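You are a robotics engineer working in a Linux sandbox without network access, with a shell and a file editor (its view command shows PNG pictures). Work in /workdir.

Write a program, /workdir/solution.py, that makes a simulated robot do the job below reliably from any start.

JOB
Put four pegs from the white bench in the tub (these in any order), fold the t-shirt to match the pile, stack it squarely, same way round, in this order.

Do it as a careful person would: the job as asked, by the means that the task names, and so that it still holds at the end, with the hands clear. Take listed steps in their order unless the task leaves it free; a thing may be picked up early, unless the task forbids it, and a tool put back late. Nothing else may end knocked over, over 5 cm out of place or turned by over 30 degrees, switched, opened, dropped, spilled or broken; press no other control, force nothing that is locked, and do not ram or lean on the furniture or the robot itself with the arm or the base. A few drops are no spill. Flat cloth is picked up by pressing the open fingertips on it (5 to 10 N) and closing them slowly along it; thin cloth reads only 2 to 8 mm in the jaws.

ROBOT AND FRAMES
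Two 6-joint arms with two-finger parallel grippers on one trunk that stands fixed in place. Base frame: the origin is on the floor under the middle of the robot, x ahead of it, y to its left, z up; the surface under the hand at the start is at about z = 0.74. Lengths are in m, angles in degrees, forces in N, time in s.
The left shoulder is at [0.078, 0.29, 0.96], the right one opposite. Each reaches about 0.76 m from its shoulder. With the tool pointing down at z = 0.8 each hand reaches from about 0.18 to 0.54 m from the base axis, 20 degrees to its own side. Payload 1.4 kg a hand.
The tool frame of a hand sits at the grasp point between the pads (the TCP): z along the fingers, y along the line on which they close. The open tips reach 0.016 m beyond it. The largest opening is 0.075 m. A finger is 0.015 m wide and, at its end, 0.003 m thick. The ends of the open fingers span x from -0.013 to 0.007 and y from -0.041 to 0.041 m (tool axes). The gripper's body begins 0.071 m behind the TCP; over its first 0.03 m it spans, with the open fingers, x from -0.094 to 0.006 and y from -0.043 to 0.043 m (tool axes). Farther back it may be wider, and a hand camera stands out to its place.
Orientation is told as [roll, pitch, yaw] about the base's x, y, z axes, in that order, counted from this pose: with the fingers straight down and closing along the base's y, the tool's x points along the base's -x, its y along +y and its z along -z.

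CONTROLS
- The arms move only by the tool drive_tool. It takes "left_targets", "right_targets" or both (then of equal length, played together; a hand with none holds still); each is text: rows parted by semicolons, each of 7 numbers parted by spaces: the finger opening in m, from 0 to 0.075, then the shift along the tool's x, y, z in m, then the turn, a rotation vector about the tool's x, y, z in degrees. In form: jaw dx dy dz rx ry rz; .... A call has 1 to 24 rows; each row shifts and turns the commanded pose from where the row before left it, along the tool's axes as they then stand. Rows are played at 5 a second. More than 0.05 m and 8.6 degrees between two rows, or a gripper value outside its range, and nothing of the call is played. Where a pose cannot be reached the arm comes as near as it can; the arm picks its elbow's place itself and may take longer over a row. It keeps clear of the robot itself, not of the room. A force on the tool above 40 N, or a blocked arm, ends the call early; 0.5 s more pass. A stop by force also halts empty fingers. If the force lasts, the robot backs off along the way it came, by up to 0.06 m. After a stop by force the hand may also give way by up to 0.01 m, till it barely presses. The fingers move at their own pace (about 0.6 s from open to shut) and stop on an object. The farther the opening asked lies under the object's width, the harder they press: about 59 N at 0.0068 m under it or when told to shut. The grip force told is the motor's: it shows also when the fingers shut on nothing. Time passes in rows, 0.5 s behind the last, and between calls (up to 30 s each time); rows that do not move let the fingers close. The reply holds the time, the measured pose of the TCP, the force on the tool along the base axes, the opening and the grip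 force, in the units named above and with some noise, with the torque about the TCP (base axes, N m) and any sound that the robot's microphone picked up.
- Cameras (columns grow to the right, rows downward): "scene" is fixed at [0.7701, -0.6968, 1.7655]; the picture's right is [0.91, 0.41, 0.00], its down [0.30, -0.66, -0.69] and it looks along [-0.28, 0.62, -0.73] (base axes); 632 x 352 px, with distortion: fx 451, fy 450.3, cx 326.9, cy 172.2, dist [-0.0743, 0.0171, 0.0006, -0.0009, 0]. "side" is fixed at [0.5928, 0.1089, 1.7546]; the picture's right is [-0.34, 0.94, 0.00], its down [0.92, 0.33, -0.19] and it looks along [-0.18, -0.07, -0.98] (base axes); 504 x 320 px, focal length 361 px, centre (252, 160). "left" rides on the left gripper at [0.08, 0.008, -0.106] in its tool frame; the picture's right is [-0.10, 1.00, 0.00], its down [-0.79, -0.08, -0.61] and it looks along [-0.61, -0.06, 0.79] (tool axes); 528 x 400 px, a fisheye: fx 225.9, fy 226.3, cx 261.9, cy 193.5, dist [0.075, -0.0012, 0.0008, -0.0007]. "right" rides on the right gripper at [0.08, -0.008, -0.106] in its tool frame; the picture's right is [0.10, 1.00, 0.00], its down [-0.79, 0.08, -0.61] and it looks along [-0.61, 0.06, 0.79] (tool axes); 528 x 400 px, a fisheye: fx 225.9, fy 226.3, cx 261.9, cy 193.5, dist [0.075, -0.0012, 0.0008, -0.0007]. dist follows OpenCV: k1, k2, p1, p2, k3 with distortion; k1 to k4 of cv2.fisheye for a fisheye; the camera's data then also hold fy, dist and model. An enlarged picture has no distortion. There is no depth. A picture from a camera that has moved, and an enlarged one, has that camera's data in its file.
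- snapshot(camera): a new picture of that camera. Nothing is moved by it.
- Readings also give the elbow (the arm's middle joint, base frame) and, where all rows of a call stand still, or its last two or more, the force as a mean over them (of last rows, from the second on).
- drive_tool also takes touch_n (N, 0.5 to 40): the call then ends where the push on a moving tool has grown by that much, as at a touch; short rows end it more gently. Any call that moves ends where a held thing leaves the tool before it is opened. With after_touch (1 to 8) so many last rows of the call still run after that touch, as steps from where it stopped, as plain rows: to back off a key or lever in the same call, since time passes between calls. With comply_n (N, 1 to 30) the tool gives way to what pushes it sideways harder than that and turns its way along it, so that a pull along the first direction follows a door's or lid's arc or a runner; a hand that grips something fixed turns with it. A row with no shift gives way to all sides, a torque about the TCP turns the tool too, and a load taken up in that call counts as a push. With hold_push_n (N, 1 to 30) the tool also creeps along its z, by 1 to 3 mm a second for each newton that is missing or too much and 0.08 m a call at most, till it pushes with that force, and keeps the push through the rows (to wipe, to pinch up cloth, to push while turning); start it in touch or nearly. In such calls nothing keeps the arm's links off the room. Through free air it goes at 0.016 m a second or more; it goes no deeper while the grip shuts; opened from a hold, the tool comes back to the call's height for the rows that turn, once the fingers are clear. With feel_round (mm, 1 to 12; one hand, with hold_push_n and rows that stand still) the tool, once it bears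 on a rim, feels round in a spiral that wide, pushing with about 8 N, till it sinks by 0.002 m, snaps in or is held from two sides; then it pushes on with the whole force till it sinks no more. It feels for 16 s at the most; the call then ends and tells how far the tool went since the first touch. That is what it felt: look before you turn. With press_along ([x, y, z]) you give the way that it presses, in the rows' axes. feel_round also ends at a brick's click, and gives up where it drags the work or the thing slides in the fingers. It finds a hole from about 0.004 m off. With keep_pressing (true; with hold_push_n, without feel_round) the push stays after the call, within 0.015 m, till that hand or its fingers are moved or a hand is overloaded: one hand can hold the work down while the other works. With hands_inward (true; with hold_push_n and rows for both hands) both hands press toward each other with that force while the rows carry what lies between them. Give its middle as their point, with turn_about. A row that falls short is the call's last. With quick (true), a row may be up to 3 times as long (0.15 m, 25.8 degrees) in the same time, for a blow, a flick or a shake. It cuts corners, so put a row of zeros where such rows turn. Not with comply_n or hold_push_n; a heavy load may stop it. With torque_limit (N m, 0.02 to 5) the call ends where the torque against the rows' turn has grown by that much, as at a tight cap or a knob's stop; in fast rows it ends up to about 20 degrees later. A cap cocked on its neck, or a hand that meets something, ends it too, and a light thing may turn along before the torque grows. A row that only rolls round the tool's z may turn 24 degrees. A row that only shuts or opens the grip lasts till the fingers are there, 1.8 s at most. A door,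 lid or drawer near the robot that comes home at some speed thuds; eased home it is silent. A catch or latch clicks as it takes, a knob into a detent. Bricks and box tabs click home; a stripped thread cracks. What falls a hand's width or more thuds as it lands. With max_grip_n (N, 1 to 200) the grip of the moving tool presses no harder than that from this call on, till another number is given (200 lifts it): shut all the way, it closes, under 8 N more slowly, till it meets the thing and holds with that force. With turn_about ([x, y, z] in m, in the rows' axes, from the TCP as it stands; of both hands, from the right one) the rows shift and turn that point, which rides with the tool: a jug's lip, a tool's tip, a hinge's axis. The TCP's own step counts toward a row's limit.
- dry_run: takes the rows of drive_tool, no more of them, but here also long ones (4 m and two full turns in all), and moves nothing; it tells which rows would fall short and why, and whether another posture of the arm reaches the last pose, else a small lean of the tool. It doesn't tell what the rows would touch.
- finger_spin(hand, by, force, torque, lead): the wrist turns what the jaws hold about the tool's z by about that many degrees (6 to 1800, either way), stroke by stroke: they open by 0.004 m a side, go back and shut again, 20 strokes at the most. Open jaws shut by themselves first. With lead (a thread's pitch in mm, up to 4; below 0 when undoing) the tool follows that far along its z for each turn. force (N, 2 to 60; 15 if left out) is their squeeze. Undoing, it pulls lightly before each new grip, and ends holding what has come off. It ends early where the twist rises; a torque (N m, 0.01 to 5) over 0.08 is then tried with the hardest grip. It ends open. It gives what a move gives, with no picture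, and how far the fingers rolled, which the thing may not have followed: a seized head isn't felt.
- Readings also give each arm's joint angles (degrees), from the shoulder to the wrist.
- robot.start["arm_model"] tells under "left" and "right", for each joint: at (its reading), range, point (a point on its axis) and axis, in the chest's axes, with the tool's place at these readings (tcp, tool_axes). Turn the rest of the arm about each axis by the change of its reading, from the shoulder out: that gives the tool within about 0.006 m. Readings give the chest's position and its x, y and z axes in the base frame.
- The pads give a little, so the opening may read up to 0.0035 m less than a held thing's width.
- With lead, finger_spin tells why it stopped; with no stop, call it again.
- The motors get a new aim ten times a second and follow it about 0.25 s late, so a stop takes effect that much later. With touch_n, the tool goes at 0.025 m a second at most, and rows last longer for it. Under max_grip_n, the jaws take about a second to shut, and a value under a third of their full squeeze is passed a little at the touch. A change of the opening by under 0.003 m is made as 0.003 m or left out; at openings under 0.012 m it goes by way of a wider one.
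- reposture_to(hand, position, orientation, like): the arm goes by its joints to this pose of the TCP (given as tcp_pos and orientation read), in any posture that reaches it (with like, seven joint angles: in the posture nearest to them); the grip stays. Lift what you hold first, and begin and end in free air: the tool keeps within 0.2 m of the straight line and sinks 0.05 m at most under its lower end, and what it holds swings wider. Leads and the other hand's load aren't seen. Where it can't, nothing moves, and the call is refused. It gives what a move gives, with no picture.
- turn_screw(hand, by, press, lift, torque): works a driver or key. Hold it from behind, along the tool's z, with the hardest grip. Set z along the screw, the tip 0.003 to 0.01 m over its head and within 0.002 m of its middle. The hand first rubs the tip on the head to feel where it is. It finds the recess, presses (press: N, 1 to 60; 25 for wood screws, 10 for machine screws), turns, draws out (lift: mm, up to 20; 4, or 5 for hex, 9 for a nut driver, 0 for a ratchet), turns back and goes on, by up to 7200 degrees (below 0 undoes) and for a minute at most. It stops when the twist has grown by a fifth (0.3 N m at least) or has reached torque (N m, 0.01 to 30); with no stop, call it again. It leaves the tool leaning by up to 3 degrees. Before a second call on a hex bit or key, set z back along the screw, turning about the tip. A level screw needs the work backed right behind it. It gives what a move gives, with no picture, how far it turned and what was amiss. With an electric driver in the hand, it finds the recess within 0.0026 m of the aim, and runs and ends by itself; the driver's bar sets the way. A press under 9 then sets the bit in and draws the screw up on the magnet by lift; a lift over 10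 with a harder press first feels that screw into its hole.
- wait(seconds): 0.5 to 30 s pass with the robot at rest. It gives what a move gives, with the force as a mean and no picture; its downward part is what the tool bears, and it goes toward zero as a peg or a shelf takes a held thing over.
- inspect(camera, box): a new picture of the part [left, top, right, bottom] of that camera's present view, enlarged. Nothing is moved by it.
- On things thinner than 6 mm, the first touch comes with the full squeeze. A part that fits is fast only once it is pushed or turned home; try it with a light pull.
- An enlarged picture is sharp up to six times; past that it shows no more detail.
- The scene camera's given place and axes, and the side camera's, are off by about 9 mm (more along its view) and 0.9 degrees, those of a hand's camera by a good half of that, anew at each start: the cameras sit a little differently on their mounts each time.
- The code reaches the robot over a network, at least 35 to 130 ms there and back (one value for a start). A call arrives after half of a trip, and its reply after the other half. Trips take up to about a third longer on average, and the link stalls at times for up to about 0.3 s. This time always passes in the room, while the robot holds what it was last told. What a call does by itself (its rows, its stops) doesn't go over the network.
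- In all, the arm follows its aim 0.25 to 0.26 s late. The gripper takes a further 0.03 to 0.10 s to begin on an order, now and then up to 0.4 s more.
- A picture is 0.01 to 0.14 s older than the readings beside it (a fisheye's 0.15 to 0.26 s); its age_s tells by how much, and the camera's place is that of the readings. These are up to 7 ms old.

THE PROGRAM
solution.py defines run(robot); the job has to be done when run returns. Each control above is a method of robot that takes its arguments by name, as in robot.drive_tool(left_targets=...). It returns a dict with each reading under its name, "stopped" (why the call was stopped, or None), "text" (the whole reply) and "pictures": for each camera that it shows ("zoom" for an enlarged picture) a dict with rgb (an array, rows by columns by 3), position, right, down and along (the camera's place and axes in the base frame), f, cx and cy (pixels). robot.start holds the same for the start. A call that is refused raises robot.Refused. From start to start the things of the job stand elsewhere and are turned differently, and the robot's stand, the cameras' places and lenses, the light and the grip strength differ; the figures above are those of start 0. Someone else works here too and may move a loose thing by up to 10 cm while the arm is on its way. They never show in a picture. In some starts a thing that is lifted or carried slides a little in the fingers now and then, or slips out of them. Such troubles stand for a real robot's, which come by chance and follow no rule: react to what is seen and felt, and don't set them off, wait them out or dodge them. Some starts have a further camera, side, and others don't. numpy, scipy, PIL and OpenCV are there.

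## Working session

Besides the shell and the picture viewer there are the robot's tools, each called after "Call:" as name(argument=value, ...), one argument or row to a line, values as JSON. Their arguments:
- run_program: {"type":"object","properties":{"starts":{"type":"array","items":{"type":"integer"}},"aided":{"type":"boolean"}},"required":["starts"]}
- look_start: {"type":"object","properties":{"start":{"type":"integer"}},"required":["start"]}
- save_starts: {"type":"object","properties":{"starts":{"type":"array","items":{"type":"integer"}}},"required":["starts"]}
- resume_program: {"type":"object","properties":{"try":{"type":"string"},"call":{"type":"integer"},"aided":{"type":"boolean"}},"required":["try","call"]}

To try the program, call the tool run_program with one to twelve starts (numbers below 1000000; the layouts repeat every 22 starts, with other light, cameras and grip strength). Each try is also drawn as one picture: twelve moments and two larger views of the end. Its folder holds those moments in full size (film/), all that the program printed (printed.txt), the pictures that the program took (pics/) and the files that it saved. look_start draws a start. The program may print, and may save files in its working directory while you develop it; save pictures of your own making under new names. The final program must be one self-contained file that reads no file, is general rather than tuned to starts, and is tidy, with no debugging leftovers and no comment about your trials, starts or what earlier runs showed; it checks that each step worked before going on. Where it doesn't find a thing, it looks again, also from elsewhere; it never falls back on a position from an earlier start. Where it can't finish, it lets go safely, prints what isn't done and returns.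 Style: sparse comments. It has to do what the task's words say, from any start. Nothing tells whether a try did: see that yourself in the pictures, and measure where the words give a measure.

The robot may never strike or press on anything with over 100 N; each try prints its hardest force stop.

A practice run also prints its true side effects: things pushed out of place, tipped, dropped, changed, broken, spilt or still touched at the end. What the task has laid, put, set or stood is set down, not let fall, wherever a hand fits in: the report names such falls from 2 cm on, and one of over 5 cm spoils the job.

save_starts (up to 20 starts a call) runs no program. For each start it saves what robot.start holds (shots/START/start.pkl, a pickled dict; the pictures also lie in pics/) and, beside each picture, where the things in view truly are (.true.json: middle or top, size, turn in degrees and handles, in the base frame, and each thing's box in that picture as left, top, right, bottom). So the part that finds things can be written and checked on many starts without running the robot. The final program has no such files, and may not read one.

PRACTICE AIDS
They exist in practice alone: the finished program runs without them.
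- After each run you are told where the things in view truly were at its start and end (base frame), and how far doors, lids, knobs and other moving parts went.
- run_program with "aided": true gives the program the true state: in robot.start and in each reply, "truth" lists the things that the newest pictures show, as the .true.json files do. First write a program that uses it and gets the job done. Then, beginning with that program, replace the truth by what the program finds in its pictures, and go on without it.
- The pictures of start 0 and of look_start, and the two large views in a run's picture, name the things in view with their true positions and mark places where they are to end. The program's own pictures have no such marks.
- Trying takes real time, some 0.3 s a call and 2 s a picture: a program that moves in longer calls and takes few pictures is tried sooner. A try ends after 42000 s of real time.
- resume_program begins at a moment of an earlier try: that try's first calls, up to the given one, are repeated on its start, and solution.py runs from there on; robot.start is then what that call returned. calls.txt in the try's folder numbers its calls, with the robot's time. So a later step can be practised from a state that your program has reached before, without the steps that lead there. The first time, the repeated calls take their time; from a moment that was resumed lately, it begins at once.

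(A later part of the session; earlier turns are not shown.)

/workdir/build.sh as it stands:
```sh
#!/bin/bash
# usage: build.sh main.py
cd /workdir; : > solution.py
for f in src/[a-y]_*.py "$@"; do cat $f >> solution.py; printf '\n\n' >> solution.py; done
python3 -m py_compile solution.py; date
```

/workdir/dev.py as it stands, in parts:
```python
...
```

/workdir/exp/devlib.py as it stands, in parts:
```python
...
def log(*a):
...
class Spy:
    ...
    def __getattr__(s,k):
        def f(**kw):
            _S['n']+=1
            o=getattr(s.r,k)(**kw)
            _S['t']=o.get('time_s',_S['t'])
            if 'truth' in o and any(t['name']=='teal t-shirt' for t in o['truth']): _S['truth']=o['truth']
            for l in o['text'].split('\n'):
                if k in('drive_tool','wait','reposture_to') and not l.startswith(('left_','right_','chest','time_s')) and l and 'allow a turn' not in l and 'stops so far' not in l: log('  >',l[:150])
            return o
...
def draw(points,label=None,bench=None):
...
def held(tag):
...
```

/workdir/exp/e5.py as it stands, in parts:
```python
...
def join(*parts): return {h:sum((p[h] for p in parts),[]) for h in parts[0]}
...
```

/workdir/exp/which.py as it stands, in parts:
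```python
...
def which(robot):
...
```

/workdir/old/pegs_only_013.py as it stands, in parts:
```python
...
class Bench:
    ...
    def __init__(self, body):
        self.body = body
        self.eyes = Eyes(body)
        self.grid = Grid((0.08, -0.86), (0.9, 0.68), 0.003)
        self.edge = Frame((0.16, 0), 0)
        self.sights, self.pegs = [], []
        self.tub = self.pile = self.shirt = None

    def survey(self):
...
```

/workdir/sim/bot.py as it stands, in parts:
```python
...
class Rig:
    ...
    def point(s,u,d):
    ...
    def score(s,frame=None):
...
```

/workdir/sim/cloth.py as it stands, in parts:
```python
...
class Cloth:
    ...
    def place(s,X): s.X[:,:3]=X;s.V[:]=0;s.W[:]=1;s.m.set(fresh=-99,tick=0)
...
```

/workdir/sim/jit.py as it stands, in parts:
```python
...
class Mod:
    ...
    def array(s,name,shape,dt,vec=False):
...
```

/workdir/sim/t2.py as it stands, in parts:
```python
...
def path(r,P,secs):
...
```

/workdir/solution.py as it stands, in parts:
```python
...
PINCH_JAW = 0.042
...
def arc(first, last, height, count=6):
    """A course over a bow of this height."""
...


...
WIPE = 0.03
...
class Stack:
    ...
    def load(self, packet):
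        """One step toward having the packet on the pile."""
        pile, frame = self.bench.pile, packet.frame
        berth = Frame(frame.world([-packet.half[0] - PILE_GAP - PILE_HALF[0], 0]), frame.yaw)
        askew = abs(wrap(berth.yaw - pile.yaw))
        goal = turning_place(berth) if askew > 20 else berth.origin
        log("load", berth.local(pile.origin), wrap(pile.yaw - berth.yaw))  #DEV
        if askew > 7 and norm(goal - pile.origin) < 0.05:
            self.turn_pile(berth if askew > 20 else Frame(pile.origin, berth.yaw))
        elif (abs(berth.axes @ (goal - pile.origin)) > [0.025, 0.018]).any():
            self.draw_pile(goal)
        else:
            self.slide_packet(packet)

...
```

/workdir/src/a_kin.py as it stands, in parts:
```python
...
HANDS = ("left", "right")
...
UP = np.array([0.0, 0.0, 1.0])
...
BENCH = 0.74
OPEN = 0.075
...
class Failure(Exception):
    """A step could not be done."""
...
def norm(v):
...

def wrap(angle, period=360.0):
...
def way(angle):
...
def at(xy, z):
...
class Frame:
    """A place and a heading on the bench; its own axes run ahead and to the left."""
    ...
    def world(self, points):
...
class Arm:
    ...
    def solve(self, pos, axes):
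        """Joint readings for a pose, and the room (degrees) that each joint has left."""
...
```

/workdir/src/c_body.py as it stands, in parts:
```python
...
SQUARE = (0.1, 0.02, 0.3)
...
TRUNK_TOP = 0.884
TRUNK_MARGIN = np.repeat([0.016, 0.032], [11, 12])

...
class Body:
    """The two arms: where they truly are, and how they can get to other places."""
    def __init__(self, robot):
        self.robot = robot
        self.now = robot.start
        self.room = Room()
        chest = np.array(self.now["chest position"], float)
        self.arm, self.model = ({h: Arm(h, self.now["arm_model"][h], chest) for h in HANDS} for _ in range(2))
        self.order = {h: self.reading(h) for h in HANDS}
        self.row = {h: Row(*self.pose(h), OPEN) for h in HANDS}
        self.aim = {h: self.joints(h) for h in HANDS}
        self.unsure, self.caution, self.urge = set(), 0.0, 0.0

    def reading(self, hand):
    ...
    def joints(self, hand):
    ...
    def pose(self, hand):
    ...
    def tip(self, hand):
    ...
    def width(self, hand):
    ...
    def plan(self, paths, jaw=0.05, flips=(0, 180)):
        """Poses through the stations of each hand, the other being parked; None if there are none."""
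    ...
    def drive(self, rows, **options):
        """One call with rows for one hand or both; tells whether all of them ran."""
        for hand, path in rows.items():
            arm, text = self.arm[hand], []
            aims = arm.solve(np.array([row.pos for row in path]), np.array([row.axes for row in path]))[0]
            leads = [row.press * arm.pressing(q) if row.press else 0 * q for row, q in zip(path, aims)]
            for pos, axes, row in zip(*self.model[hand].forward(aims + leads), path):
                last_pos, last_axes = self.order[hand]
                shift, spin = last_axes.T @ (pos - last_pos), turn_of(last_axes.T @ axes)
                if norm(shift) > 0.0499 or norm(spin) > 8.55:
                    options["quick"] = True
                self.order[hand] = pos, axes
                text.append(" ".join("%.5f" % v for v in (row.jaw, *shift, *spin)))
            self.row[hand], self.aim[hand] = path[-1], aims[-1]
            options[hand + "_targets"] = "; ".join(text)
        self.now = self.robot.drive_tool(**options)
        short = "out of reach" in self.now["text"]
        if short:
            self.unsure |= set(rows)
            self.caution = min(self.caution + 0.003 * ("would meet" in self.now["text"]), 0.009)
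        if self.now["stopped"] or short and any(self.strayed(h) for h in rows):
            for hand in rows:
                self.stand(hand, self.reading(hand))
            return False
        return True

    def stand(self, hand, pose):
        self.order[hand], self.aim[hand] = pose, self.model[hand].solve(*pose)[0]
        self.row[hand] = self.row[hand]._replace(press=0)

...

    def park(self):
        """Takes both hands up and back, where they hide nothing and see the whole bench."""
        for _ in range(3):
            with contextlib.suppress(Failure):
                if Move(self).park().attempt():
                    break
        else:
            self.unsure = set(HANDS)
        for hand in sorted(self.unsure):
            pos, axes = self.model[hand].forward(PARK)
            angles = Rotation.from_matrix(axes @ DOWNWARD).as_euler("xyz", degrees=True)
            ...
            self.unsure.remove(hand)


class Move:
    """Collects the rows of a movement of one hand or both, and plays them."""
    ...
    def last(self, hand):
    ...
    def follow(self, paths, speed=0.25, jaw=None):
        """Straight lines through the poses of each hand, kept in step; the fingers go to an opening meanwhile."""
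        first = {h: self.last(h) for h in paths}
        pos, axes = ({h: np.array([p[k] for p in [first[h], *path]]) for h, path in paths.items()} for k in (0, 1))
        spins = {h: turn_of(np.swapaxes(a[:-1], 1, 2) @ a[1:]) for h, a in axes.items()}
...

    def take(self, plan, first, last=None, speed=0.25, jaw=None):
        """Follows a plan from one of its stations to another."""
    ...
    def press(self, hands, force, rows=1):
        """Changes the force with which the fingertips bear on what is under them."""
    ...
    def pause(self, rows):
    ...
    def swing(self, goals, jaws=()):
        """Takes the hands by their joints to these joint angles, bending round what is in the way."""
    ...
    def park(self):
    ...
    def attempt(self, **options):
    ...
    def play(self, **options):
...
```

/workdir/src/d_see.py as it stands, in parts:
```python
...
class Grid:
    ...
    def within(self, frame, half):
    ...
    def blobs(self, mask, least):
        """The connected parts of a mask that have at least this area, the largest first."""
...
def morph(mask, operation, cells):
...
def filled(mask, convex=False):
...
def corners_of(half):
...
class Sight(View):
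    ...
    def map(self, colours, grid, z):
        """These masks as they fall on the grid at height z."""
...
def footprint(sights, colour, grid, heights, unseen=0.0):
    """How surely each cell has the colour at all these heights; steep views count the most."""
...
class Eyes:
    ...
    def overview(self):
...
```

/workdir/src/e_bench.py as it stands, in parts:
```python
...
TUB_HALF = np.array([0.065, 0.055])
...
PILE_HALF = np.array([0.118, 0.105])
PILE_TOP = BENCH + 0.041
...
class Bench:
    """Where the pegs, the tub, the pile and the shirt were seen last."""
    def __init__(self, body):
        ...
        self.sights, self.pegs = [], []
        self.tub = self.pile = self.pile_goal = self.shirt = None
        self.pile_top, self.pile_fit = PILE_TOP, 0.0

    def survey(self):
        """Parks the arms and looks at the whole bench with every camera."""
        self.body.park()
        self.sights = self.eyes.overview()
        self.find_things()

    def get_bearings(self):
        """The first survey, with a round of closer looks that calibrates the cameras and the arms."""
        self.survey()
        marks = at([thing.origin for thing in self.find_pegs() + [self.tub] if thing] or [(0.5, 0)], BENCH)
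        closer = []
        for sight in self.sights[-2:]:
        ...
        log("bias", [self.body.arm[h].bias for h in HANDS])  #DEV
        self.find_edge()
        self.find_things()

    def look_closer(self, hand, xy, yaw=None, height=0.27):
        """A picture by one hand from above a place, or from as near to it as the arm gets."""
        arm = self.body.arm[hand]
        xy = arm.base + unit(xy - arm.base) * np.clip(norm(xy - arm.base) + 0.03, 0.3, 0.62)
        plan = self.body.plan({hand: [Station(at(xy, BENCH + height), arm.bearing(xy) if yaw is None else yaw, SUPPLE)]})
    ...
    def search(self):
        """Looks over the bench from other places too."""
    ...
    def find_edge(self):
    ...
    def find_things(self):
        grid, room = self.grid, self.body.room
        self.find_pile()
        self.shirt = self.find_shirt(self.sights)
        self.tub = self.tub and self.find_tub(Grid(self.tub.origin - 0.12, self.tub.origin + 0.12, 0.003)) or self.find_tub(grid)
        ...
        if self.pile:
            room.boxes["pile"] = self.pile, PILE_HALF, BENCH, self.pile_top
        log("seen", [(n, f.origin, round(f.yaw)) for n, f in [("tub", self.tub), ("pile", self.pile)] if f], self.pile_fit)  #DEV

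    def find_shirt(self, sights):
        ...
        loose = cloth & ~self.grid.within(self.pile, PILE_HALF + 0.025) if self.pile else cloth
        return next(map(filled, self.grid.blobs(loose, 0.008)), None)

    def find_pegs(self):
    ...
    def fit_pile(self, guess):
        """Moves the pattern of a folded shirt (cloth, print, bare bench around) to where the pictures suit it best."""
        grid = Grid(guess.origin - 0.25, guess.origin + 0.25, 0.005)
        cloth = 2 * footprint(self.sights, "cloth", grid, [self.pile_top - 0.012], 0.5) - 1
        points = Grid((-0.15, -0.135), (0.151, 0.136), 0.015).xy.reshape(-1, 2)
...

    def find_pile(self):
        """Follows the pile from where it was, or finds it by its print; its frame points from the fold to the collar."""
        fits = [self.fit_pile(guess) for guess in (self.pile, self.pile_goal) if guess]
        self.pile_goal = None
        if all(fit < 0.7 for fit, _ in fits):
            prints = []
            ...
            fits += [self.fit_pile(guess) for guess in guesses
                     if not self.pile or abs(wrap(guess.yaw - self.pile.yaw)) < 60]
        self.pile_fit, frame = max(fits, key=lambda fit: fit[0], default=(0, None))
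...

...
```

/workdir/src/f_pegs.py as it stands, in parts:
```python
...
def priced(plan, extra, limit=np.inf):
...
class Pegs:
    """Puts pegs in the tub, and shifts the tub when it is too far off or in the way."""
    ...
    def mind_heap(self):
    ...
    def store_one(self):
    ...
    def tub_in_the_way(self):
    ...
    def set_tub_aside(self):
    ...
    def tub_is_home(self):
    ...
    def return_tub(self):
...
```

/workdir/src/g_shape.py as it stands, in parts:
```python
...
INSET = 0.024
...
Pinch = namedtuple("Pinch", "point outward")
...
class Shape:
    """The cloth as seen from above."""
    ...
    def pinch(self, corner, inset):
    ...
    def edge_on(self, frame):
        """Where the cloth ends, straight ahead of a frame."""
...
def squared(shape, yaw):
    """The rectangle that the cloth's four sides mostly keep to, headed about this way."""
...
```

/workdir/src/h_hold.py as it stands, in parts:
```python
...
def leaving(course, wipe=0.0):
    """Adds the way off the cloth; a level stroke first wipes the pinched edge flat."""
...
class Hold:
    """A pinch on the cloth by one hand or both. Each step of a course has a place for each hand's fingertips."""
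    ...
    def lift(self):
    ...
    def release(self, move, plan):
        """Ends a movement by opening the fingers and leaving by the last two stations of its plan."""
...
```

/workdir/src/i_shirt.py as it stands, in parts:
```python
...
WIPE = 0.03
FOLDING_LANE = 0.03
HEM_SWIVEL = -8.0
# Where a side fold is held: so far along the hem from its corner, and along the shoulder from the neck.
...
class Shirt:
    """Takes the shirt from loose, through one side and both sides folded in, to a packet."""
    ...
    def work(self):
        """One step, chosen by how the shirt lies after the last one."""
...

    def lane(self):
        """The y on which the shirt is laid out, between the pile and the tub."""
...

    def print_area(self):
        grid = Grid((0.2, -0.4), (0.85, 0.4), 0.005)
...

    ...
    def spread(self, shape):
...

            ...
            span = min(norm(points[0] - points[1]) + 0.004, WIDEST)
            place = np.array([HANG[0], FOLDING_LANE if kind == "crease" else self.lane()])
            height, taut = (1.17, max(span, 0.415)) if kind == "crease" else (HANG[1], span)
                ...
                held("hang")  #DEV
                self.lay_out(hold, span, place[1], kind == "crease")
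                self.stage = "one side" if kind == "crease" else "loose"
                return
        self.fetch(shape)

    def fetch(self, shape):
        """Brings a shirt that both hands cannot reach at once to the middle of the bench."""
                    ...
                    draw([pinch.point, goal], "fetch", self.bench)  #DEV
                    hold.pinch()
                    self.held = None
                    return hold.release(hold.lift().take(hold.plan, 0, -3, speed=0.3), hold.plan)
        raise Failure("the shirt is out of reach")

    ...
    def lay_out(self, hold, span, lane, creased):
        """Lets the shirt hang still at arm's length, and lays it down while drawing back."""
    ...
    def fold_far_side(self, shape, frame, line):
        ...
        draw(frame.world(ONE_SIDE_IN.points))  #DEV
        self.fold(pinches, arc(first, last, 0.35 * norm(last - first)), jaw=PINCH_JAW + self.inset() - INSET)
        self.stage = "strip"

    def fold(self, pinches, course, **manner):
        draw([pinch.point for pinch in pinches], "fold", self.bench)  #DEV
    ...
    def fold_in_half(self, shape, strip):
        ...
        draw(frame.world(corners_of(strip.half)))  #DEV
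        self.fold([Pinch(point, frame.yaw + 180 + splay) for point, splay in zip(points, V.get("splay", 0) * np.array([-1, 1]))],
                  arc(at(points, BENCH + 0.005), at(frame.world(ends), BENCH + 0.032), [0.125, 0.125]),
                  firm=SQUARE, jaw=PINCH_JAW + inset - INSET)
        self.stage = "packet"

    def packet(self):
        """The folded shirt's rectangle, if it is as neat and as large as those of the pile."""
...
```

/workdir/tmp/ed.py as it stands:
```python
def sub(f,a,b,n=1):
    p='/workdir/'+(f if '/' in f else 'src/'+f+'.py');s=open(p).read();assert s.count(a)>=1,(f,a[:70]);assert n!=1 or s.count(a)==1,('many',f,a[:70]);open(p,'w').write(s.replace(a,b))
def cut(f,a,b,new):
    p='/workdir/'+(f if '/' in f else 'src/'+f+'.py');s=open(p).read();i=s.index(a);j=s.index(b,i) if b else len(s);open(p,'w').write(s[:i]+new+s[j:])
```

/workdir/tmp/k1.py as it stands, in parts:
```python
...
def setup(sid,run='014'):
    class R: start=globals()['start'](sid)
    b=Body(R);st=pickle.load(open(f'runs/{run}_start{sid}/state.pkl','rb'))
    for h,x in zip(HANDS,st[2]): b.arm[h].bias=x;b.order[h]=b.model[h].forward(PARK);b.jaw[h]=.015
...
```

```bash
cd /workdir; grep -h -B3 -A2 "would meet\|at its end" runs/017_start{1,2,4,5,11,12,14,15,17,20,21}/log.txt | cut -c1-230 | head -90
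```

```text
[185 271s 3159] choice under False [[0.6172, 0.0985], [0.3108, 0.1099]] 13.7217
[186 277s 3261] pinched [[0.6291, 0.0949, 0.7501], [0.3058, 0.117, 0.7419]] [0.0028, 0.0036] [5.8, 7.1]
[188 280s 3362] stretch 0.3105 0.3042
[189 281s 3412]   > left hand out of reach, approached as far as the arm can: row 1 (row 1: joint 6 at its end (1 is at the shoulder); short by 0.001 m and 13.0 degrees)
[189 281s 3412] FAIL a movement was stopped (out of reach)
[198 289s 3645] seen [['tub', array([0.488, 0.379]), -180], ['pile', array([ 0.523, -0.519]), 2]] 0.8385
--
[267 418s 5913] strip [0.404 0.019] 86.0 [0.217 0.098] 0.0242 0.9728
[267 418s 5914] either [3.6376, 5.2332]
[267 418s 5914] swing 0.0
[268 423s 5943]   > left hand out of reach, approached as far as the arm can: row 17 (row 17: the arm would meet the robot's body; short by 0.004 m and 0.0 degrees)
[268 423s 5943] FAIL a movement was stopped (out of reach)
[269 425s 5999]   > left hand out of reach, approached as far as the arm can: row 5 (row 5: the arm would meet the robot's body; short by 0.026 m and 0.0 degrees)
[269 425s 5999] swing 0.0
[276 429s 6039] seen [['tub', array([0.479, 0.371]), 0], ['pile', array([ 0.404, -0.606]), 19]] 0.8177
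--
[213 369s 5422] seen [['tub', array([0.483, 0.376]), 0], ['pile', array([ 0.341, -0.368]), 53]] 0.581
[213 369s 5422] packet [ 0.309 -0.086] 53.0 [0.064 0.094] 0.2089 0.9971
[213 369s 5422] load [ 0.011 -0.196] 0.1801
[215 376s 5538]   > right hand out of reach, approached as far as the arm can: row 7 (row 7: the arm would meet the robot's body; short by 0.027 m and 0.0 degrees)
[215 376s 5538] FAIL a movement was stopped (out of reach)
[216 378s 5598]   > right hand out of reach, approached as far as the arm can: row 5 (row 5: the arm would meet the robot's body; short by 0.026 m and 0.0 degrees)
[222 381s 5704] seen [['tub', array([0.483, 0.374]), -180], ['pile', array([ 0.341, -0.368]), 53]] 0.4532
[222 381s 5704] packet [ 0.243 -0.137] 94.0 [0.091 0.052] 0.18 0.9889
--
[114 164s 665] stretch 0.2615 0.2574
[115 164s 682] stretch 0.321 0.306
[116 165s 699] stretch 0.351 0.3203
[117 170s 806]   > left hand out of reach, approached as far as the arm can: row 18 (row 18: the arm would meet the robot's body; short by 0.006 m and 1.0 degrees)
[124 175s 857] seen [['tub', array([0.533, 0.392]), 87], ['pile', array([ 0.477, -0.634]), -16]] 0.811
[124 175s 857] side -1 False True [[0.371, -0.1883], [0.3395, 0.1506]] 0.3403
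--
[41 47s 143] pegs [[array([0.572, 0.302]), 3], [array([0.493, 0.221]), 135], [array([0.275, 0.501]), 90], [array([0.472, 0.534]), 41]]
[41 47s 143] tub plan 21.0298 [0.36 0.31] 90.0 [ 0.735 -0.375 -0.565]
[43 55s 161] tub gripped [0.739 0.401 0.778] 0.0026 [-0.4 -0.4  0.1]
[45 60s 174]   > left hand out of reach, approached as far as the arm can: row 7 (row 7: the arm would meet the robot's body; short by 0.015 m and 1.0 degrees)
[45 60s 174] FAIL a movement was stopped (out of reach)
[46 62s 179]   > left hand out of reach, approached as far as the arm can: row 5 (row 5: the arm would meet the robot's body; short by 0.02 m and 0.0 degrees)
[52 66s 190] seen [['tub', array([0.363, 0.325]), 97], ['pile', array([ 0.465, -0.42 ]), 19]] 0.8669
[52 66s 190] pegs [[array([0.493, 0.22 ]), 135], [array([0.275, 0.501]), 90], [array([0.569, 0.29 ]), 8], [array([0.473, 0.534]), 43]]
--
[126 174s 1033] stretch 0.3623 0.3585
[127 175s 1051] stretch 0.4223 0.4145
[128 175s 1069] stretch 0.468 0.4436
[129 179s 1161]   > left hand out of reach, approached as far as the arm can: row 16 (row 16: the arm would meet the robot's body; short by 0.015 m and 3.0 degrees)
[136 185s 1219] seen [['tub', array([0.476, 0.385]), -180], ['pile', array([ 0.468, -0.422]), 20]] 0.8986
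[136 185s 1219] one side 0.3648 [ 0.403 -0.037] 86.3724 [0.0, 0.3667, 0.0] [0.0, 0.0]
```

```bash
cd /workdir/tmp; cat > e1.py <<'EOF'
from ed import *
# ---- body
sub('c_body','TRUNK_MARGIN = np.repeat([0.016, 0.032], [11, 12])','TRUNK_MARGIN = np.repeat([0.016, 0.032, 0.045, 0.032], [11, 3, 1, 8])')
sub('c_body','''        self.unsure, self.caution, self.urge = set(), 0.0, 0.0
''','''        self.picked_at = dict(self.row)
        self.unsure, self.caution, self.urge = set(), 0.0, 0.0
''')
sub('c_body','''                self.order[hand] = pos, axes
                text.append(" ".join("%.5f" % v for v in (row.jaw, *shift, *spin)))
            self.row[hand], self.aim[hand] = path[-1], aims[-1]
''','''                if self.row[hand].jaw and not row.jaw:
                    self.picked_at[hand] = row
                self.order[hand], self.row[hand] = (pos, axes), row
                text.append(" ".join("%.5f" % v for v in (row.jaw, *shift, *spin)))
            self.aim[hand] = aims[-1]
            _S[hand] = aims  #DEV
''')
cut('c_body','''        short = "out of reach" in self.now["text"]''','''    def stand(''','''        short = "out of reach" in self.now["text"]
        if short:
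            self.unsure |= set(rows)
            self.caution = min(self.caution + 0.003 * ("would meet" in self.now["text"]), 0.009)
        if self.now["stopped"] or short:
            log("cut", [(h, self.joints(h), self.arm[h].bias, len(_S[h]), _S[h].round(1).tolist()) for h in rows])  #DEV
            for hand in rows:
                self.stand(hand, self.reading(hand))
            return False
        return True

''')
cut('c_body','''        self.row[hand] = self.row[hand]._replace(press=0)''','''    def park(self):
        """Takes''','''        shut = self.now[hand + "_grasp_force"] > 10 and self.width(hand) < 0.025
        self.row[hand] = self.row[hand]._replace(jaw=0 if shut else np.clip(self.width(hand), 0.004, OPEN), press=0)

    def let_go(self):
        """Sets down whatever the hands hold, opens them and draws them clear."""
        holding = [h for h in HANDS if not self.row[h].jaw and self.width(h) > 0.0008]
        high = {h: self.picked_at[h] for h in holding if self.pose(h)[0][2] > self.picked_at[h].pos[2] + 0.095}
        with contextlib.suppress(Failure):
            Move(self).swing({h: self.arm[h].solve(row.pos + 0.05 * UP, row.axes)[0] for h, row in high.items()}).attempt()
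        move = Move(self).press(holding, 0)
        move.follow({h: [(at(move.last(h).pos, self.picked_at[h].pos[2] + 0.004), move.last(h).axes)] for h in holding}) \\
            .attempt(touch_n=12)
        low = [h for h in HANDS if self.tip(h)[2] < BENCH + 0.12 or not self.row[h].jaw]
        move = Move(self).press(low, 0).grip(low, 0.03).pause(2)
        move.follow({h: [(pos + [np.clip(0.4 - pos[0], -0.02, 0.03), 0, 0.08], axes)]
                     for h in low for pos, axes, _, _ in [move.last(h)]}, 0.2).attempt(max_grip_n=200)

''')
sub('c_body','''        first = {h: self.last(h) for h in paths}
        pos, axes''','''        if not paths:
            return self
        first = {h: self.last(h) for h in paths}
        pos, axes''')
# ---- bench
sub('e_bench','self.tub = self.pile = self.pile_goal = self.shirt = None\n        self.pile_top, self.pile_fit = PILE_TOP, 0.0','self.tub = self.pile = self.shirt = None\n        self.pile_fit, self.pile_covered = 0.0, False')
sub('e_bench','''        self.find_pile()
        self.shirt''','''        if not self.pile_covered:
            self.find_pile()
        self.shirt''')
sub('e_bench','BENCH, self.pile_top','BENCH, PILE_TOP + 0.02 * self.pile_covered')
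sub('e_bench','[self.pile_top - 0.012]','[PILE_TOP - 0.012]')
sub('e_bench','''        return next(map(filled, self.grid.blobs(loose, 0.008)), None)
''','''        for blob in self.grid.blobs(loose, 0.008):
            hull = filled(blob, convex=True)
            printed = hull & (footprint(sights, "print", self.grid, [BENCH + 0.012]) > 0.5)
            if self.tub:
                printed &= ~self.grid.within(self.tub, TUB_HALF + 0.03)
            return filled(blob | hull & morph(morph(printed, cv2.MORPH_OPEN, 1), cv2.MORPH_DILATE, 19))
        return None
''')
cut('e_bench','''        fits = [self.fit_pile(guess) for guess in (self.pile, self.pile_goal)''','''        if all(fit < 0.7''','''        fits = [self.fit_pile(self.pile)] if self.pile else []
''')
sub('e_bench','''                     if not self.pile or abs(wrap(guess.yaw - self.pile.yaw)) < 60]''','''                     if not self.pile or abs(wrap(guess.yaw - self.pile.yaw)) < 60 and norm(guess.origin - self.pile.origin) < 0.16]''')
sub('e_bench','''        self.find_edge()
        self.find_things()
''','''        self.find_edge()
        self.pile = None
        self.find_things()
        if self.pile_fit < 0.75 or not self.tub or self.shirt is None:
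            self.pile = None
            self.search()
''')
sub('e_bench','''        self.survey()
        for hand in HANDS:
            for x, y in''','''        self.body.park()
        self.sights = self.eyes.overview()
        for hand in HANDS:
            for x, y in''')
# ---- shirt
sub('i_shirt','FOLDING_LANE = 0.03\n','')
cut('i_shirt','    def lane(self):','    def print_area','''    def lane(self, creased):
        """The y on which the shirt is laid out, between the pile and the tub."""
        return np.clip(self.bench.pile.world(corners_of(PILE_HALF))[:, 1].max() + 0.3, V.get("lane", -0.04) * creased, 0.05)

''')
sub('i_shirt','FOLDING_LANE if kind == "crease" else self.lane()','self.lane(kind == "crease")')
sub('i_shirt','''                self.lay_out(hold, span, place[1], kind == "crease")
                self.stage = "one side" if kind == "crease" else "loose"
                return
''','''                self.stage = "one side" if kind == "crease" else "loose"
                return self.lay_out(hold, span, place[1], kind == "crease")
''')
sub('i_shirt','        self.fetch(shape)\n','        return self.fetch(shape)\n')
sub('i_shirt','''        self.fold(pinches, arc(first, last, 0.35 * norm(last - first)), jaw=PINCH_JAW + self.inset() - INSET)
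        self.stage = "strip"

    def fold(self, pinches, course, **manner):''','''        self.fold("strip", pinches, arc(first, last, 0.35 * norm(last - first)), jaw=PINCH_JAW + self.inset() - INSET)

    def fold(self, stage, pinches, course, **manner):''')
sub('i_shirt','''        hold.pinch()
        hold.release(hold.lift().take(hold.plan, 0, -3, speed=0.24)''','''        hold.pinch()
        self.stage = stage
        hold.release(hold.lift().take(hold.plan, 0, -3, speed=0.24)''')
sub('i_shirt','self.fold([Pinch(point, frame.yaw + 180 + splay)','self.fold("packet", [Pinch(point, frame.yaw + 180 + splay)')
sub('i_shirt','''jaw=PINCH_JAW + inset - INSET)
        self.stage = "packet"
''','''jaw=PINCH_JAW + inset - INSET)
''')
sub('exp/devlib.py',"log('  >',l[:150])","log('  >',l[:400])")
EOF
python3 e1.py; cd ..; cp src/j_stack.py old/j_stack_D.py
cat > src/j_stack.py <<'EOF'
# ---------------------------------------------------------------- stacking

# A towed packet swings into line behind the fingers over about this distance.
TOW_LAG = 0.17
TOWING = (0.1, 0.008, 0.008)


def towpath(first, last, lag=TOW_LAG):
    """A curve along which a frame moves to its right into another, and how far it has turned at each point."""
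    spin, reach = wrap(last.yaw - first.yaw), min(norm(last.origin - first.origin) / 3, 0.13)
    knots = [first.origin, first.world(reach * way(spin / 2 - 90)), last.world([0, reach]), last.origin]
    share = np.linspace(0, 1, 9)[:, None]
    track = sum(weight * share ** k * (1 - share) ** (3 - k) * knots[k] for k, weight in enumerate((1, 3, 3, 1)))
    turned = 1 - np.exp(-np.r_[0, np.cumsum(norm(np.diff(track, axis=0)))] / lag)
    return track, spin * turned / turned[-1]


class Stack:
    """Tows the packet by its right side up onto the pile; it never hangs, so it stays folded."""

    def __init__(self, bench):
        self.bench, self.body = bench, bench.body
        self.turned = False

    def load(self, packet):
        """One step toward having the packet on the pile."""
        bench, inset = self.bench, V.get("inset", 0.03)
        edge = Shape(bench.grid, bench.shirt).edge_on(Frame(packet.frame.origin, packet.frame.yaw - 90))
        grip = Frame(edge + inset * packet.frame.axes[1], packet.frame.yaw)
        if V.get("pre") and not self.turned:  #DEV
            return self.bring_nearer(grip, inset, V["pre"])  #DEV
        bench.sights.append(bench.look_closer("right", bench.pile.origin))
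        bench.find_pile()
        pile, up = bench.pile, V.get("up", 0.028)
        log("pile", pile.origin, pile.yaw, bench.pile_fit)  #DEV
        track, turns = towpath(grip, Frame(pile.world([0, PILE_HALF[1] + 0.04]), pile.yaw))
        heights = np.interp(norm(track - track[-1]), [0, 0.08], [PILE_TOP + up, BENCH + 0.018])
        across = at(pile.world([[0, 0.06], [0, -0.02], [0, inset - V.get("end", 0.01) - PILE_HALF[1]]]), PILE_TOP + np.array([up, up, 0.018]))
        course = leaving(np.vstack([at(track, heights), across])[:, None], -V.get("swipe", WIPE) * pile.axes[1])
        hold = Hold(self.body, [Pinch(grip.origin, grip.yaw - 90)], course, ["right"], np.r_[turns, [turns[-1]] * 5],
                    V.get("firm", (0.06, 0.02, 0.3)), TOWING, jaw=PINCH_JAW + inset - INSET)
        log("tow", hold.plan and (hold.plan.cost, hold.approach.poses["right"][2][1][:, 1:].T, hold.plan.poses["right"][-3][1][:, 1:].T))  #DEV
        if not priced(hold.plan, 0, np.inf if self.turned else V.get("limit", 40)):
            return self.bring_nearer(grip, inset, ["left"])
        draw(packet.frame.world(corners_of(packet.half))); draw(np.array(course)[:, 0], "tow", bench)  #DEV
        hold.pinch(TWO_LAYERS)
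        bench.pile_covered = True
        speed = V.get("tow", 0.18)
        hold.lift().take(hold.plan, 0, 6, speed=speed).play(); held("tow")  #DEV
        hold.release(Move(self.body).take(hold.plan, 7, -3, speed=speed), hold.plan)

    def bring_nearer(self, grip, inset, hands):
        pile, places = self.bench.pile, np.array([[0.075, 0], [-0.075, 0]] if len(hands) > 1 else [[0, 0]])
        track, turns = towpath(grip, Frame(pile.world([0, PILE_HALF[1] + 0.04]), pile.yaw), TOW_LAG - 0.05 * (len(hands) > 1))
        course = [at(Frame(point, grip.yaw + turned).world(places), BENCH + 0.018) for point, turned in zip(track, turns)]
        for count in (6, 5, 4, 3):
            twists = np.r_[turns[:count], [turns[count - 1]] * 2] * (len(hands) == 1)
            hold = Hold(self.body, [Pinch(point, grip.yaw - 90) for point in grip.world(places)],
                        leaving(course[:count], V.get("swipe", WIPE) * way(grip.yaw - 90 + turns[count - 1])), hands, twists,
                        SQUARE, TOWING if len(hands) == 1 else (0.03, 0.008, 0.008), jaw=PINCH_JAW + inset - INSET)
            log("nearer", hands, count, turns[count - 1], hold.plan and hold.plan.cost)  #DEV
            if priced(hold.plan, 0, 40 if count > 3 else np.inf):
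                draw(np.array(course)[:count, 0], "nearer", self.bench)  #DEV
                hold.pinch(TWO_LAYERS)
                self.turned = True
                return hold.release(hold.lift().take(hold.plan, 0, -3, speed=V.get("tow", 0.18)), hold.plan)
        self.turned = True
        raise Failure("the packet cannot be reached")
EOF
cat > exp/e8.py <<'EOF'
def run(robot):
    robot=Spy(robot); b=Body(robot); B=Bench(b); P=Pegs(B); S=Shirt(B); K=Stack(B); _S['eyes']=B.eyes
    V.update(variant(robot)); log('variant',V)
    if 'BOT' in globals() and not BOT.pegs: B.survey();B.find_edge()
    else: B.get_bearings()
    pickle.dump((_S['model'],B.eyes.errors,[b.arm[h].bias for h in HANDS],B.edge.origin,B.edge.yaw,B.pile.origin,B.pile.yaw),open('state.pkl','wb'))
    for k in range(9):
        try:
            if B.find_pegs(): P.store_one()
            elif P.tub_in_the_way(): P.mind_heap();P.set_tub_aside()
            else: break
        except Failure as e:
            log('FAIL',e); b.let_go()
        B.survey()
    tows=0
    for k in range(V.get('steps',STEPS)):
        if time.time()-_T0>LIMIT-1500*(S.stage=='loose') or not B.tub or P.tub_in_the_way() or B.pile_covered or tows>4: break
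        V['lax']=k>=11 or time.time()-_T0>4200
        try:
            if S.stage=='packet':
                tows+=1;S.packet();shape=Shape(B.grid,B.shirt);K.load(squared(shape,50 if K.turned else 90))
            else: S.work()
        except Failure as e:
            log('FAIL',e); b.let_go()
        except Exception:
            log('FAIL',traceback.format_exc()); b.let_go(); break
        B.survey()
    if B.pile_covered:
        for d in ([0,0],[-.08,.1],[.03,-.1]):
            with contextlib.suppress(Failure): B.sights.append(B.look_closer('right',B.pile.world(d)))
    draw(B.pile.world(corners_of(PILE_HALF)),'end',B);b.park()
    if B.pile_covered and not P.tub_is_home():
        try: P.return_tub()
        except Failure as e: log('FAIL',e); b.let_go()
        B.survey()
    log('END',k,S.stage,B.pile_covered,BOT.score() if 'BOT' in globals() else '')
V={};STEPS=26;LIMIT=6600
def variant(robot):
    if 'BOT' in globals(): return getattr(BOT,'V',{})
    L=[1,2,4,5,9,11,12,14,15,17,20,21];s=which(robot);k=L.index(s) if s in L else 1
    return dict(pre=[0,['left'],HANDS][k%3],inset=[.03,.04][k%2],up=[.022,.022,.04,.04][k%4],splay=25*(k in(1,3,6,8)))
EOF
./build.sh exp/devlib.py exp/which.py exp/e8.py; export OPENBLAS_NUM_THREADS=1; cd sim; time python3 go.py 14:0 12:1 11:2 17:0 pegs=False "V=[dict(kw=dict(flat=(.47,.03,90,1)),steps=9),dict(pre=['left'],kw=dict(flat=(.47,.03,90,1)),steps=9),dict(pre=('left','right'),kw=dict(flat=(.47,.03,90,1)),steps=9)]"; cd ..; grep -h "END\|tow\|nearer\|packet\|FAIL" tmp/w/{14_0,12_1,11_2,17_0}/log.txt | cut -c1-250
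```

```text
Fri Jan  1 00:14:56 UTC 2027
14:0 t=163/82 pegs 0 tub 0.000 0 pile 0.000 [] 0 []
12:1 t=154/79 pegs 0 tub 0.000 0 pile 0.000 [] 0 []
11:2 t=120/57 pegs 0 tub 0.000 0 pile 0.000 [] 0 []
17:0 t=164/63 pegs 0 tub 0.000 0 pile 0.000 [] 0 []
[98 163s 82] END 8 loose False {'edges': [0.155, 0.745, -0.036, -0.553], 'size': [0.334, 0.362], 'yaw': -18, 'fill': 0.0, 'neck': [0.029, 0.548], 'up': False, 'z': [0.741, 0.787]}
[97 154s 79] END 8 one side False {'edges': [0.098, 0.53, 0.052, -0.361], 'size': [0.392, 0.38], 'yaw': -4, 'fill': 0.29, 'neck': [-0.058, 0.29], 'up': False, 'z': [0.724, 0.782]}
[50 81s 34] packet [0.425 0.091] 90.0 [0.113 0.118] 0.0108 0.9505
[50 81s 34] nearer ['left', 'right'] 6 -73.7351 3.3002
[57 94s 44] packet [ 0.476 -0.209] 116.0 [0.111 0.099] 0.0145 0.8975
[59 97s 44] tow [0.3202, array([[-0.439,  0.898, -0.   ],
[61 103s 49] tow [None, array([0.111, 0.101])]
[76 120s 57] END 7 packet True {'edges': [-0.009, 0.079, -0.034, 0.021], 'size': [0.204, 0.273], 'yaw': 22, 'fill': 0.75, 'neck': [0.078, 0.001], 'up': True, 'z': [0.741, 0.84]}
[97 164s 63] END 8 loose False {'edges': [0.26, 0.682, -0.029, -0.433], 'size': [0.432, 0.417], 'yaw': -23, 'fill': 0.04, 'neck': [0.334, 0.496], 'up': True, 'z': [0.741, 0.778]}
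real	2m26.683s
user	4m38.227s
sys	0m1.323s
```

```bash
cd /workdir; export OPENBLAS_NUM_THREADS=1; python3 show.py tmp/w/14_0 tmp/w/12_1 tmp/w/17_0 tmp/w/11_2 res=.0045 "box=(.17,.85,-.46,.38)"; grep -h "choice\|one side\|crease\|strip" tmp/w/14_0/log.txt | cut -c1-200
```

```text
[5 2s 2] choice hem [[0.3161, -0.1767], [0.6264, -0.178]] None
[5 2s 2] choice hem [[0.6264, -0.178], [0.3161, -0.1767]] None
[5 2s 2] choice hem [[0.3161, -0.1767], [0.6264, -0.178]] None
[5 2s 2] choice hem [[0.6264, -0.178], [0.3161, -0.1767]] None
[5 2s 2] choice hem [[0.3161, -0.1767], [0.6264, -0.178]] None
[5 2s 2] choice hem [[0.6264, -0.178], [0.3161, -0.1767]] None
[5 2s 2] choice any [[0.7118, 0.1377], [0.6264, -0.178]] 3.1071
[15 19s 10] choice hem [[0.2674, -0.0994], [0.5421, -0.2152]] 1.5071
[26 37s 18] choice side [[0.3063, -0.0995], [0.6744, -0.0773]] None
[26 37s 18] choice any [[0.6478, 0.2113], [0.3534, 0.2011]] 4.6
[37 56s 28] choice hem [[0.2983, -0.11], [0.554, -0.2047]] 1.7336
[47 73s 35] choice side [[0.303, -0.0962], [0.6698, -0.0765]] 4.0807
[57 90s 44] choice hem [[0.273, 0.1885], [0.5668, 0.1562]] None
[57 90s 44] choice hem [[0.5668, 0.1562], [0.273, 0.1885]] 4.0937
[67 109s 52] choice hem [[0.2728, -0.0902], [0.5957, -0.1851]] 1.8668
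[78 128s 61] choice side [[0.2815, -0.0977], [0.6356, -0.0697]] 2.9573
[88 144s 70] choice any [[0.3223, 0.1723], [0.5797, 0.1239]] None
[88 144s 70] choice any [[0.5797, 0.1239], [0.3223, 0.1723]] 4.2552
```

View /workdir/v/a.png

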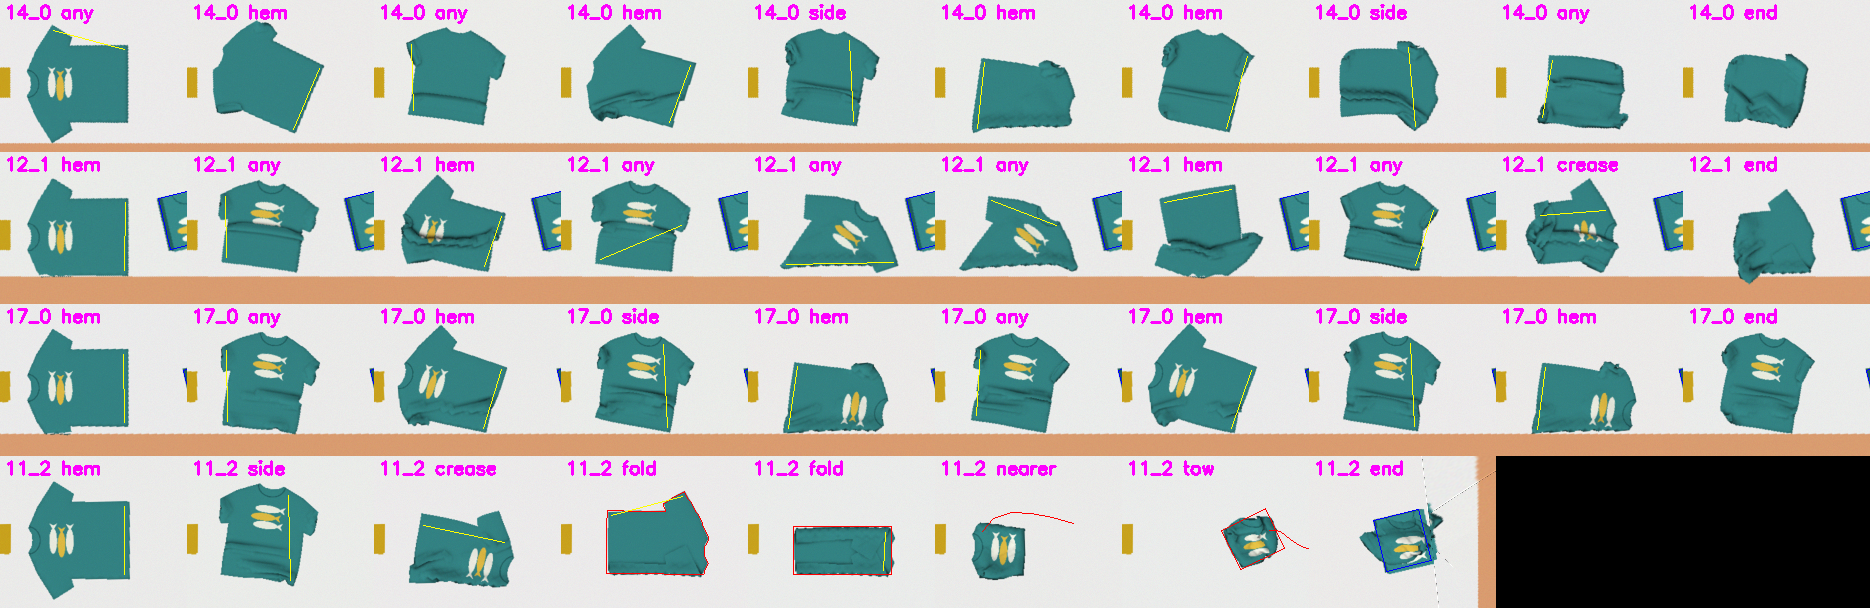

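```bash
cd /workdir; export OPENBLAS_NUM_THREADS=1; grep -n "def __init__" sim/cloth.py; cd sim; time python3 go.py 14:0 12:1 11:2 17:0 pegs=False damp=5 "flat=(.47,.03,-90,1)" "V=[dict(steps=7),dict(pre=['left'],steps=7),dict(pre=('left','right'),steps=7)]"; cd ..; grep -h "END\|tow\|nearer\|packet\|FAIL" tmp/w/{14_0,12_1,11_2,17_0}/log.txt | cut -c1-250;  python3 show.py tmp/w/14_0 tmp/w/12_1 tmp/w/17_0 tmp/w/11_2 res=.0035 "box=(.17,.8,-.46,.33)" cols=8
```

```text
156:    def __init__(s,c=.015,mu=.7,soft=.01,sp=.025,drag=1.5,damp=5.,alpha=.2):
14:0 t=71/33 pegs 0 tub 0.000 0 pile 0.000 [] 0 []
12:1 t=79/40 pegs 0 tub 0.000 0 pile 0.000 [] 0 []
11:2 t=84/43 pegs 0 tub 0.000 0 pile 0.000 [] 0 []
17:0 t=71/45 pegs 0 tub 0.000 0 pile 0.000 [] 0 []
[29 42s 18] packet [0.421 0.092] 88.0 [0.115 0.11 ] 0.012 0.9544
[31 45s 18] tow [1.6541, array([[-0.992,  0.127, -0.006],
[33 54s 25] tow [None, array([0.083, 0.14 ])]
[48 71s 33] END 4 packet True {'edges': [0.008, 0.027, -0.004, 0.02], 'size': [0.245, 0.224], 'yaw': 16, 'fill': 0.84, 'neck': [0.102, 0.021], 'up': True, 'z': [0.751, 0.835]}
[29 42s 19] packet [0.427 0.103] 90.0 [0.114 0.106] 0.0061 0.943
[29 42s 19] nearer ['left'] 6 -65.6137 0.5477
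[36 54s 28] packet [ 0.538 -0.093] 101.0 [0.101 0.105] 0.0145 0.8957
[38 57s 28] tow [0.3697, array([[-0.191,  0.982,  0.   ],
[40 63s 33] tow [None, array([0.142, 0.405])]
[55 79s 40] END 5 packet True {'edges': [0.0, 0.048, -0.023, -0.021], 'size': [0.221, 0.241], 'yaw': 3, 'fill': 0.76, 'neck': [0.089, 0.055], 'up': True, 'z': [0.745, 0.84]}
[29 45s 20] packet [0.435 0.092] 90.0 [0.114 0.117] 0.0064 0.944
[29 45s 20] nearer ['left', 'right'] 6 -73.7739 3.707
[36 58s 30] packet [ 0.489 -0.206] 103.0 [0.111 0.108] 0.0066 0.9212
[38 61s 31] tow [0.3152, array([[-0.225,  0.974, -0.   ],
[40 67s 36] tow [None, array([0.093, 0.12 ])]
[55 84s 43] END 5 packet True {'edges': [-0.007, 0.04, -0.014, -0.01], 'size': [0.222, 0.246], 'yaw': 13, 'fill': 0.8, 'neck': [0.075, 0.016], 'up': True, 'z': [0.741, 0.844]}
[29 43s 20] packet [0.429 0.099] 90.0 [0.118 0.116] 0.0099 0.9207
[31 46s 20] tow [1.6696, array([[-0.985,  0.174, -0.007],
[33 54s 31] tow [None, array([0.08 , 0.132])]
[48 71s 45] END 4 packet True {'edges': [0.0, 0.031, -0.036, 0.021], 'size': [0.201, 0.235], 'yaw': 43, 'fill': 0.77, 'neck': [0.098, -0.01], 'up': True, 'z': [0.764, 0.851]}
real	1m25.746s
user	2m40.035s
sys	0m1.007s
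```

View /workdir/v/a.png

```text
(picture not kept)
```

```bash
cd /workdir/tmp; cat > e1.py <<'EOF'
from ed import *
cut('exp/e8.py',"    return dict(pre=[0,",None,"    return dict(pre=[0,HANDS,HANDS][k%3],inset=[.03,.04][k%2],up=[.022,.022,.045,.045][k%4],end=.015,splay=25*(k in(1,3,6,8)))\n")
EOF
python3 e1.py; cd ..; ./build.sh exp/devlib.py exp/which.py exp/e8.py; export OPENBLAS_NUM_THREADS=1; cd sim; time python3 go.py 15:0 20:1 "V=[dict(steps=2)]"; cd ..; cp solution.py old/dev_020.py; rm -rf old/src_020; cp -r src old/src_020
```

```text
15:0 t=160/39 pegs 4 tub 0.415 17 pile 0.000 ["142 row 1/4 out of reach ['left limit [ 26.  30.  14.  91.  66. -98.]']", '143 tension 25', '143 tension 38'] 2 ['a movement was stopped (out of reach)', 'the fingers did not get hold of the clot']
20:1 t=197/53 pegs 4 tub 0.451 -87 pile 0.000 [] 0 []
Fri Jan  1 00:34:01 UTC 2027
real	0m54.948s
user	1m13.195s
sys	0m1.152s
```

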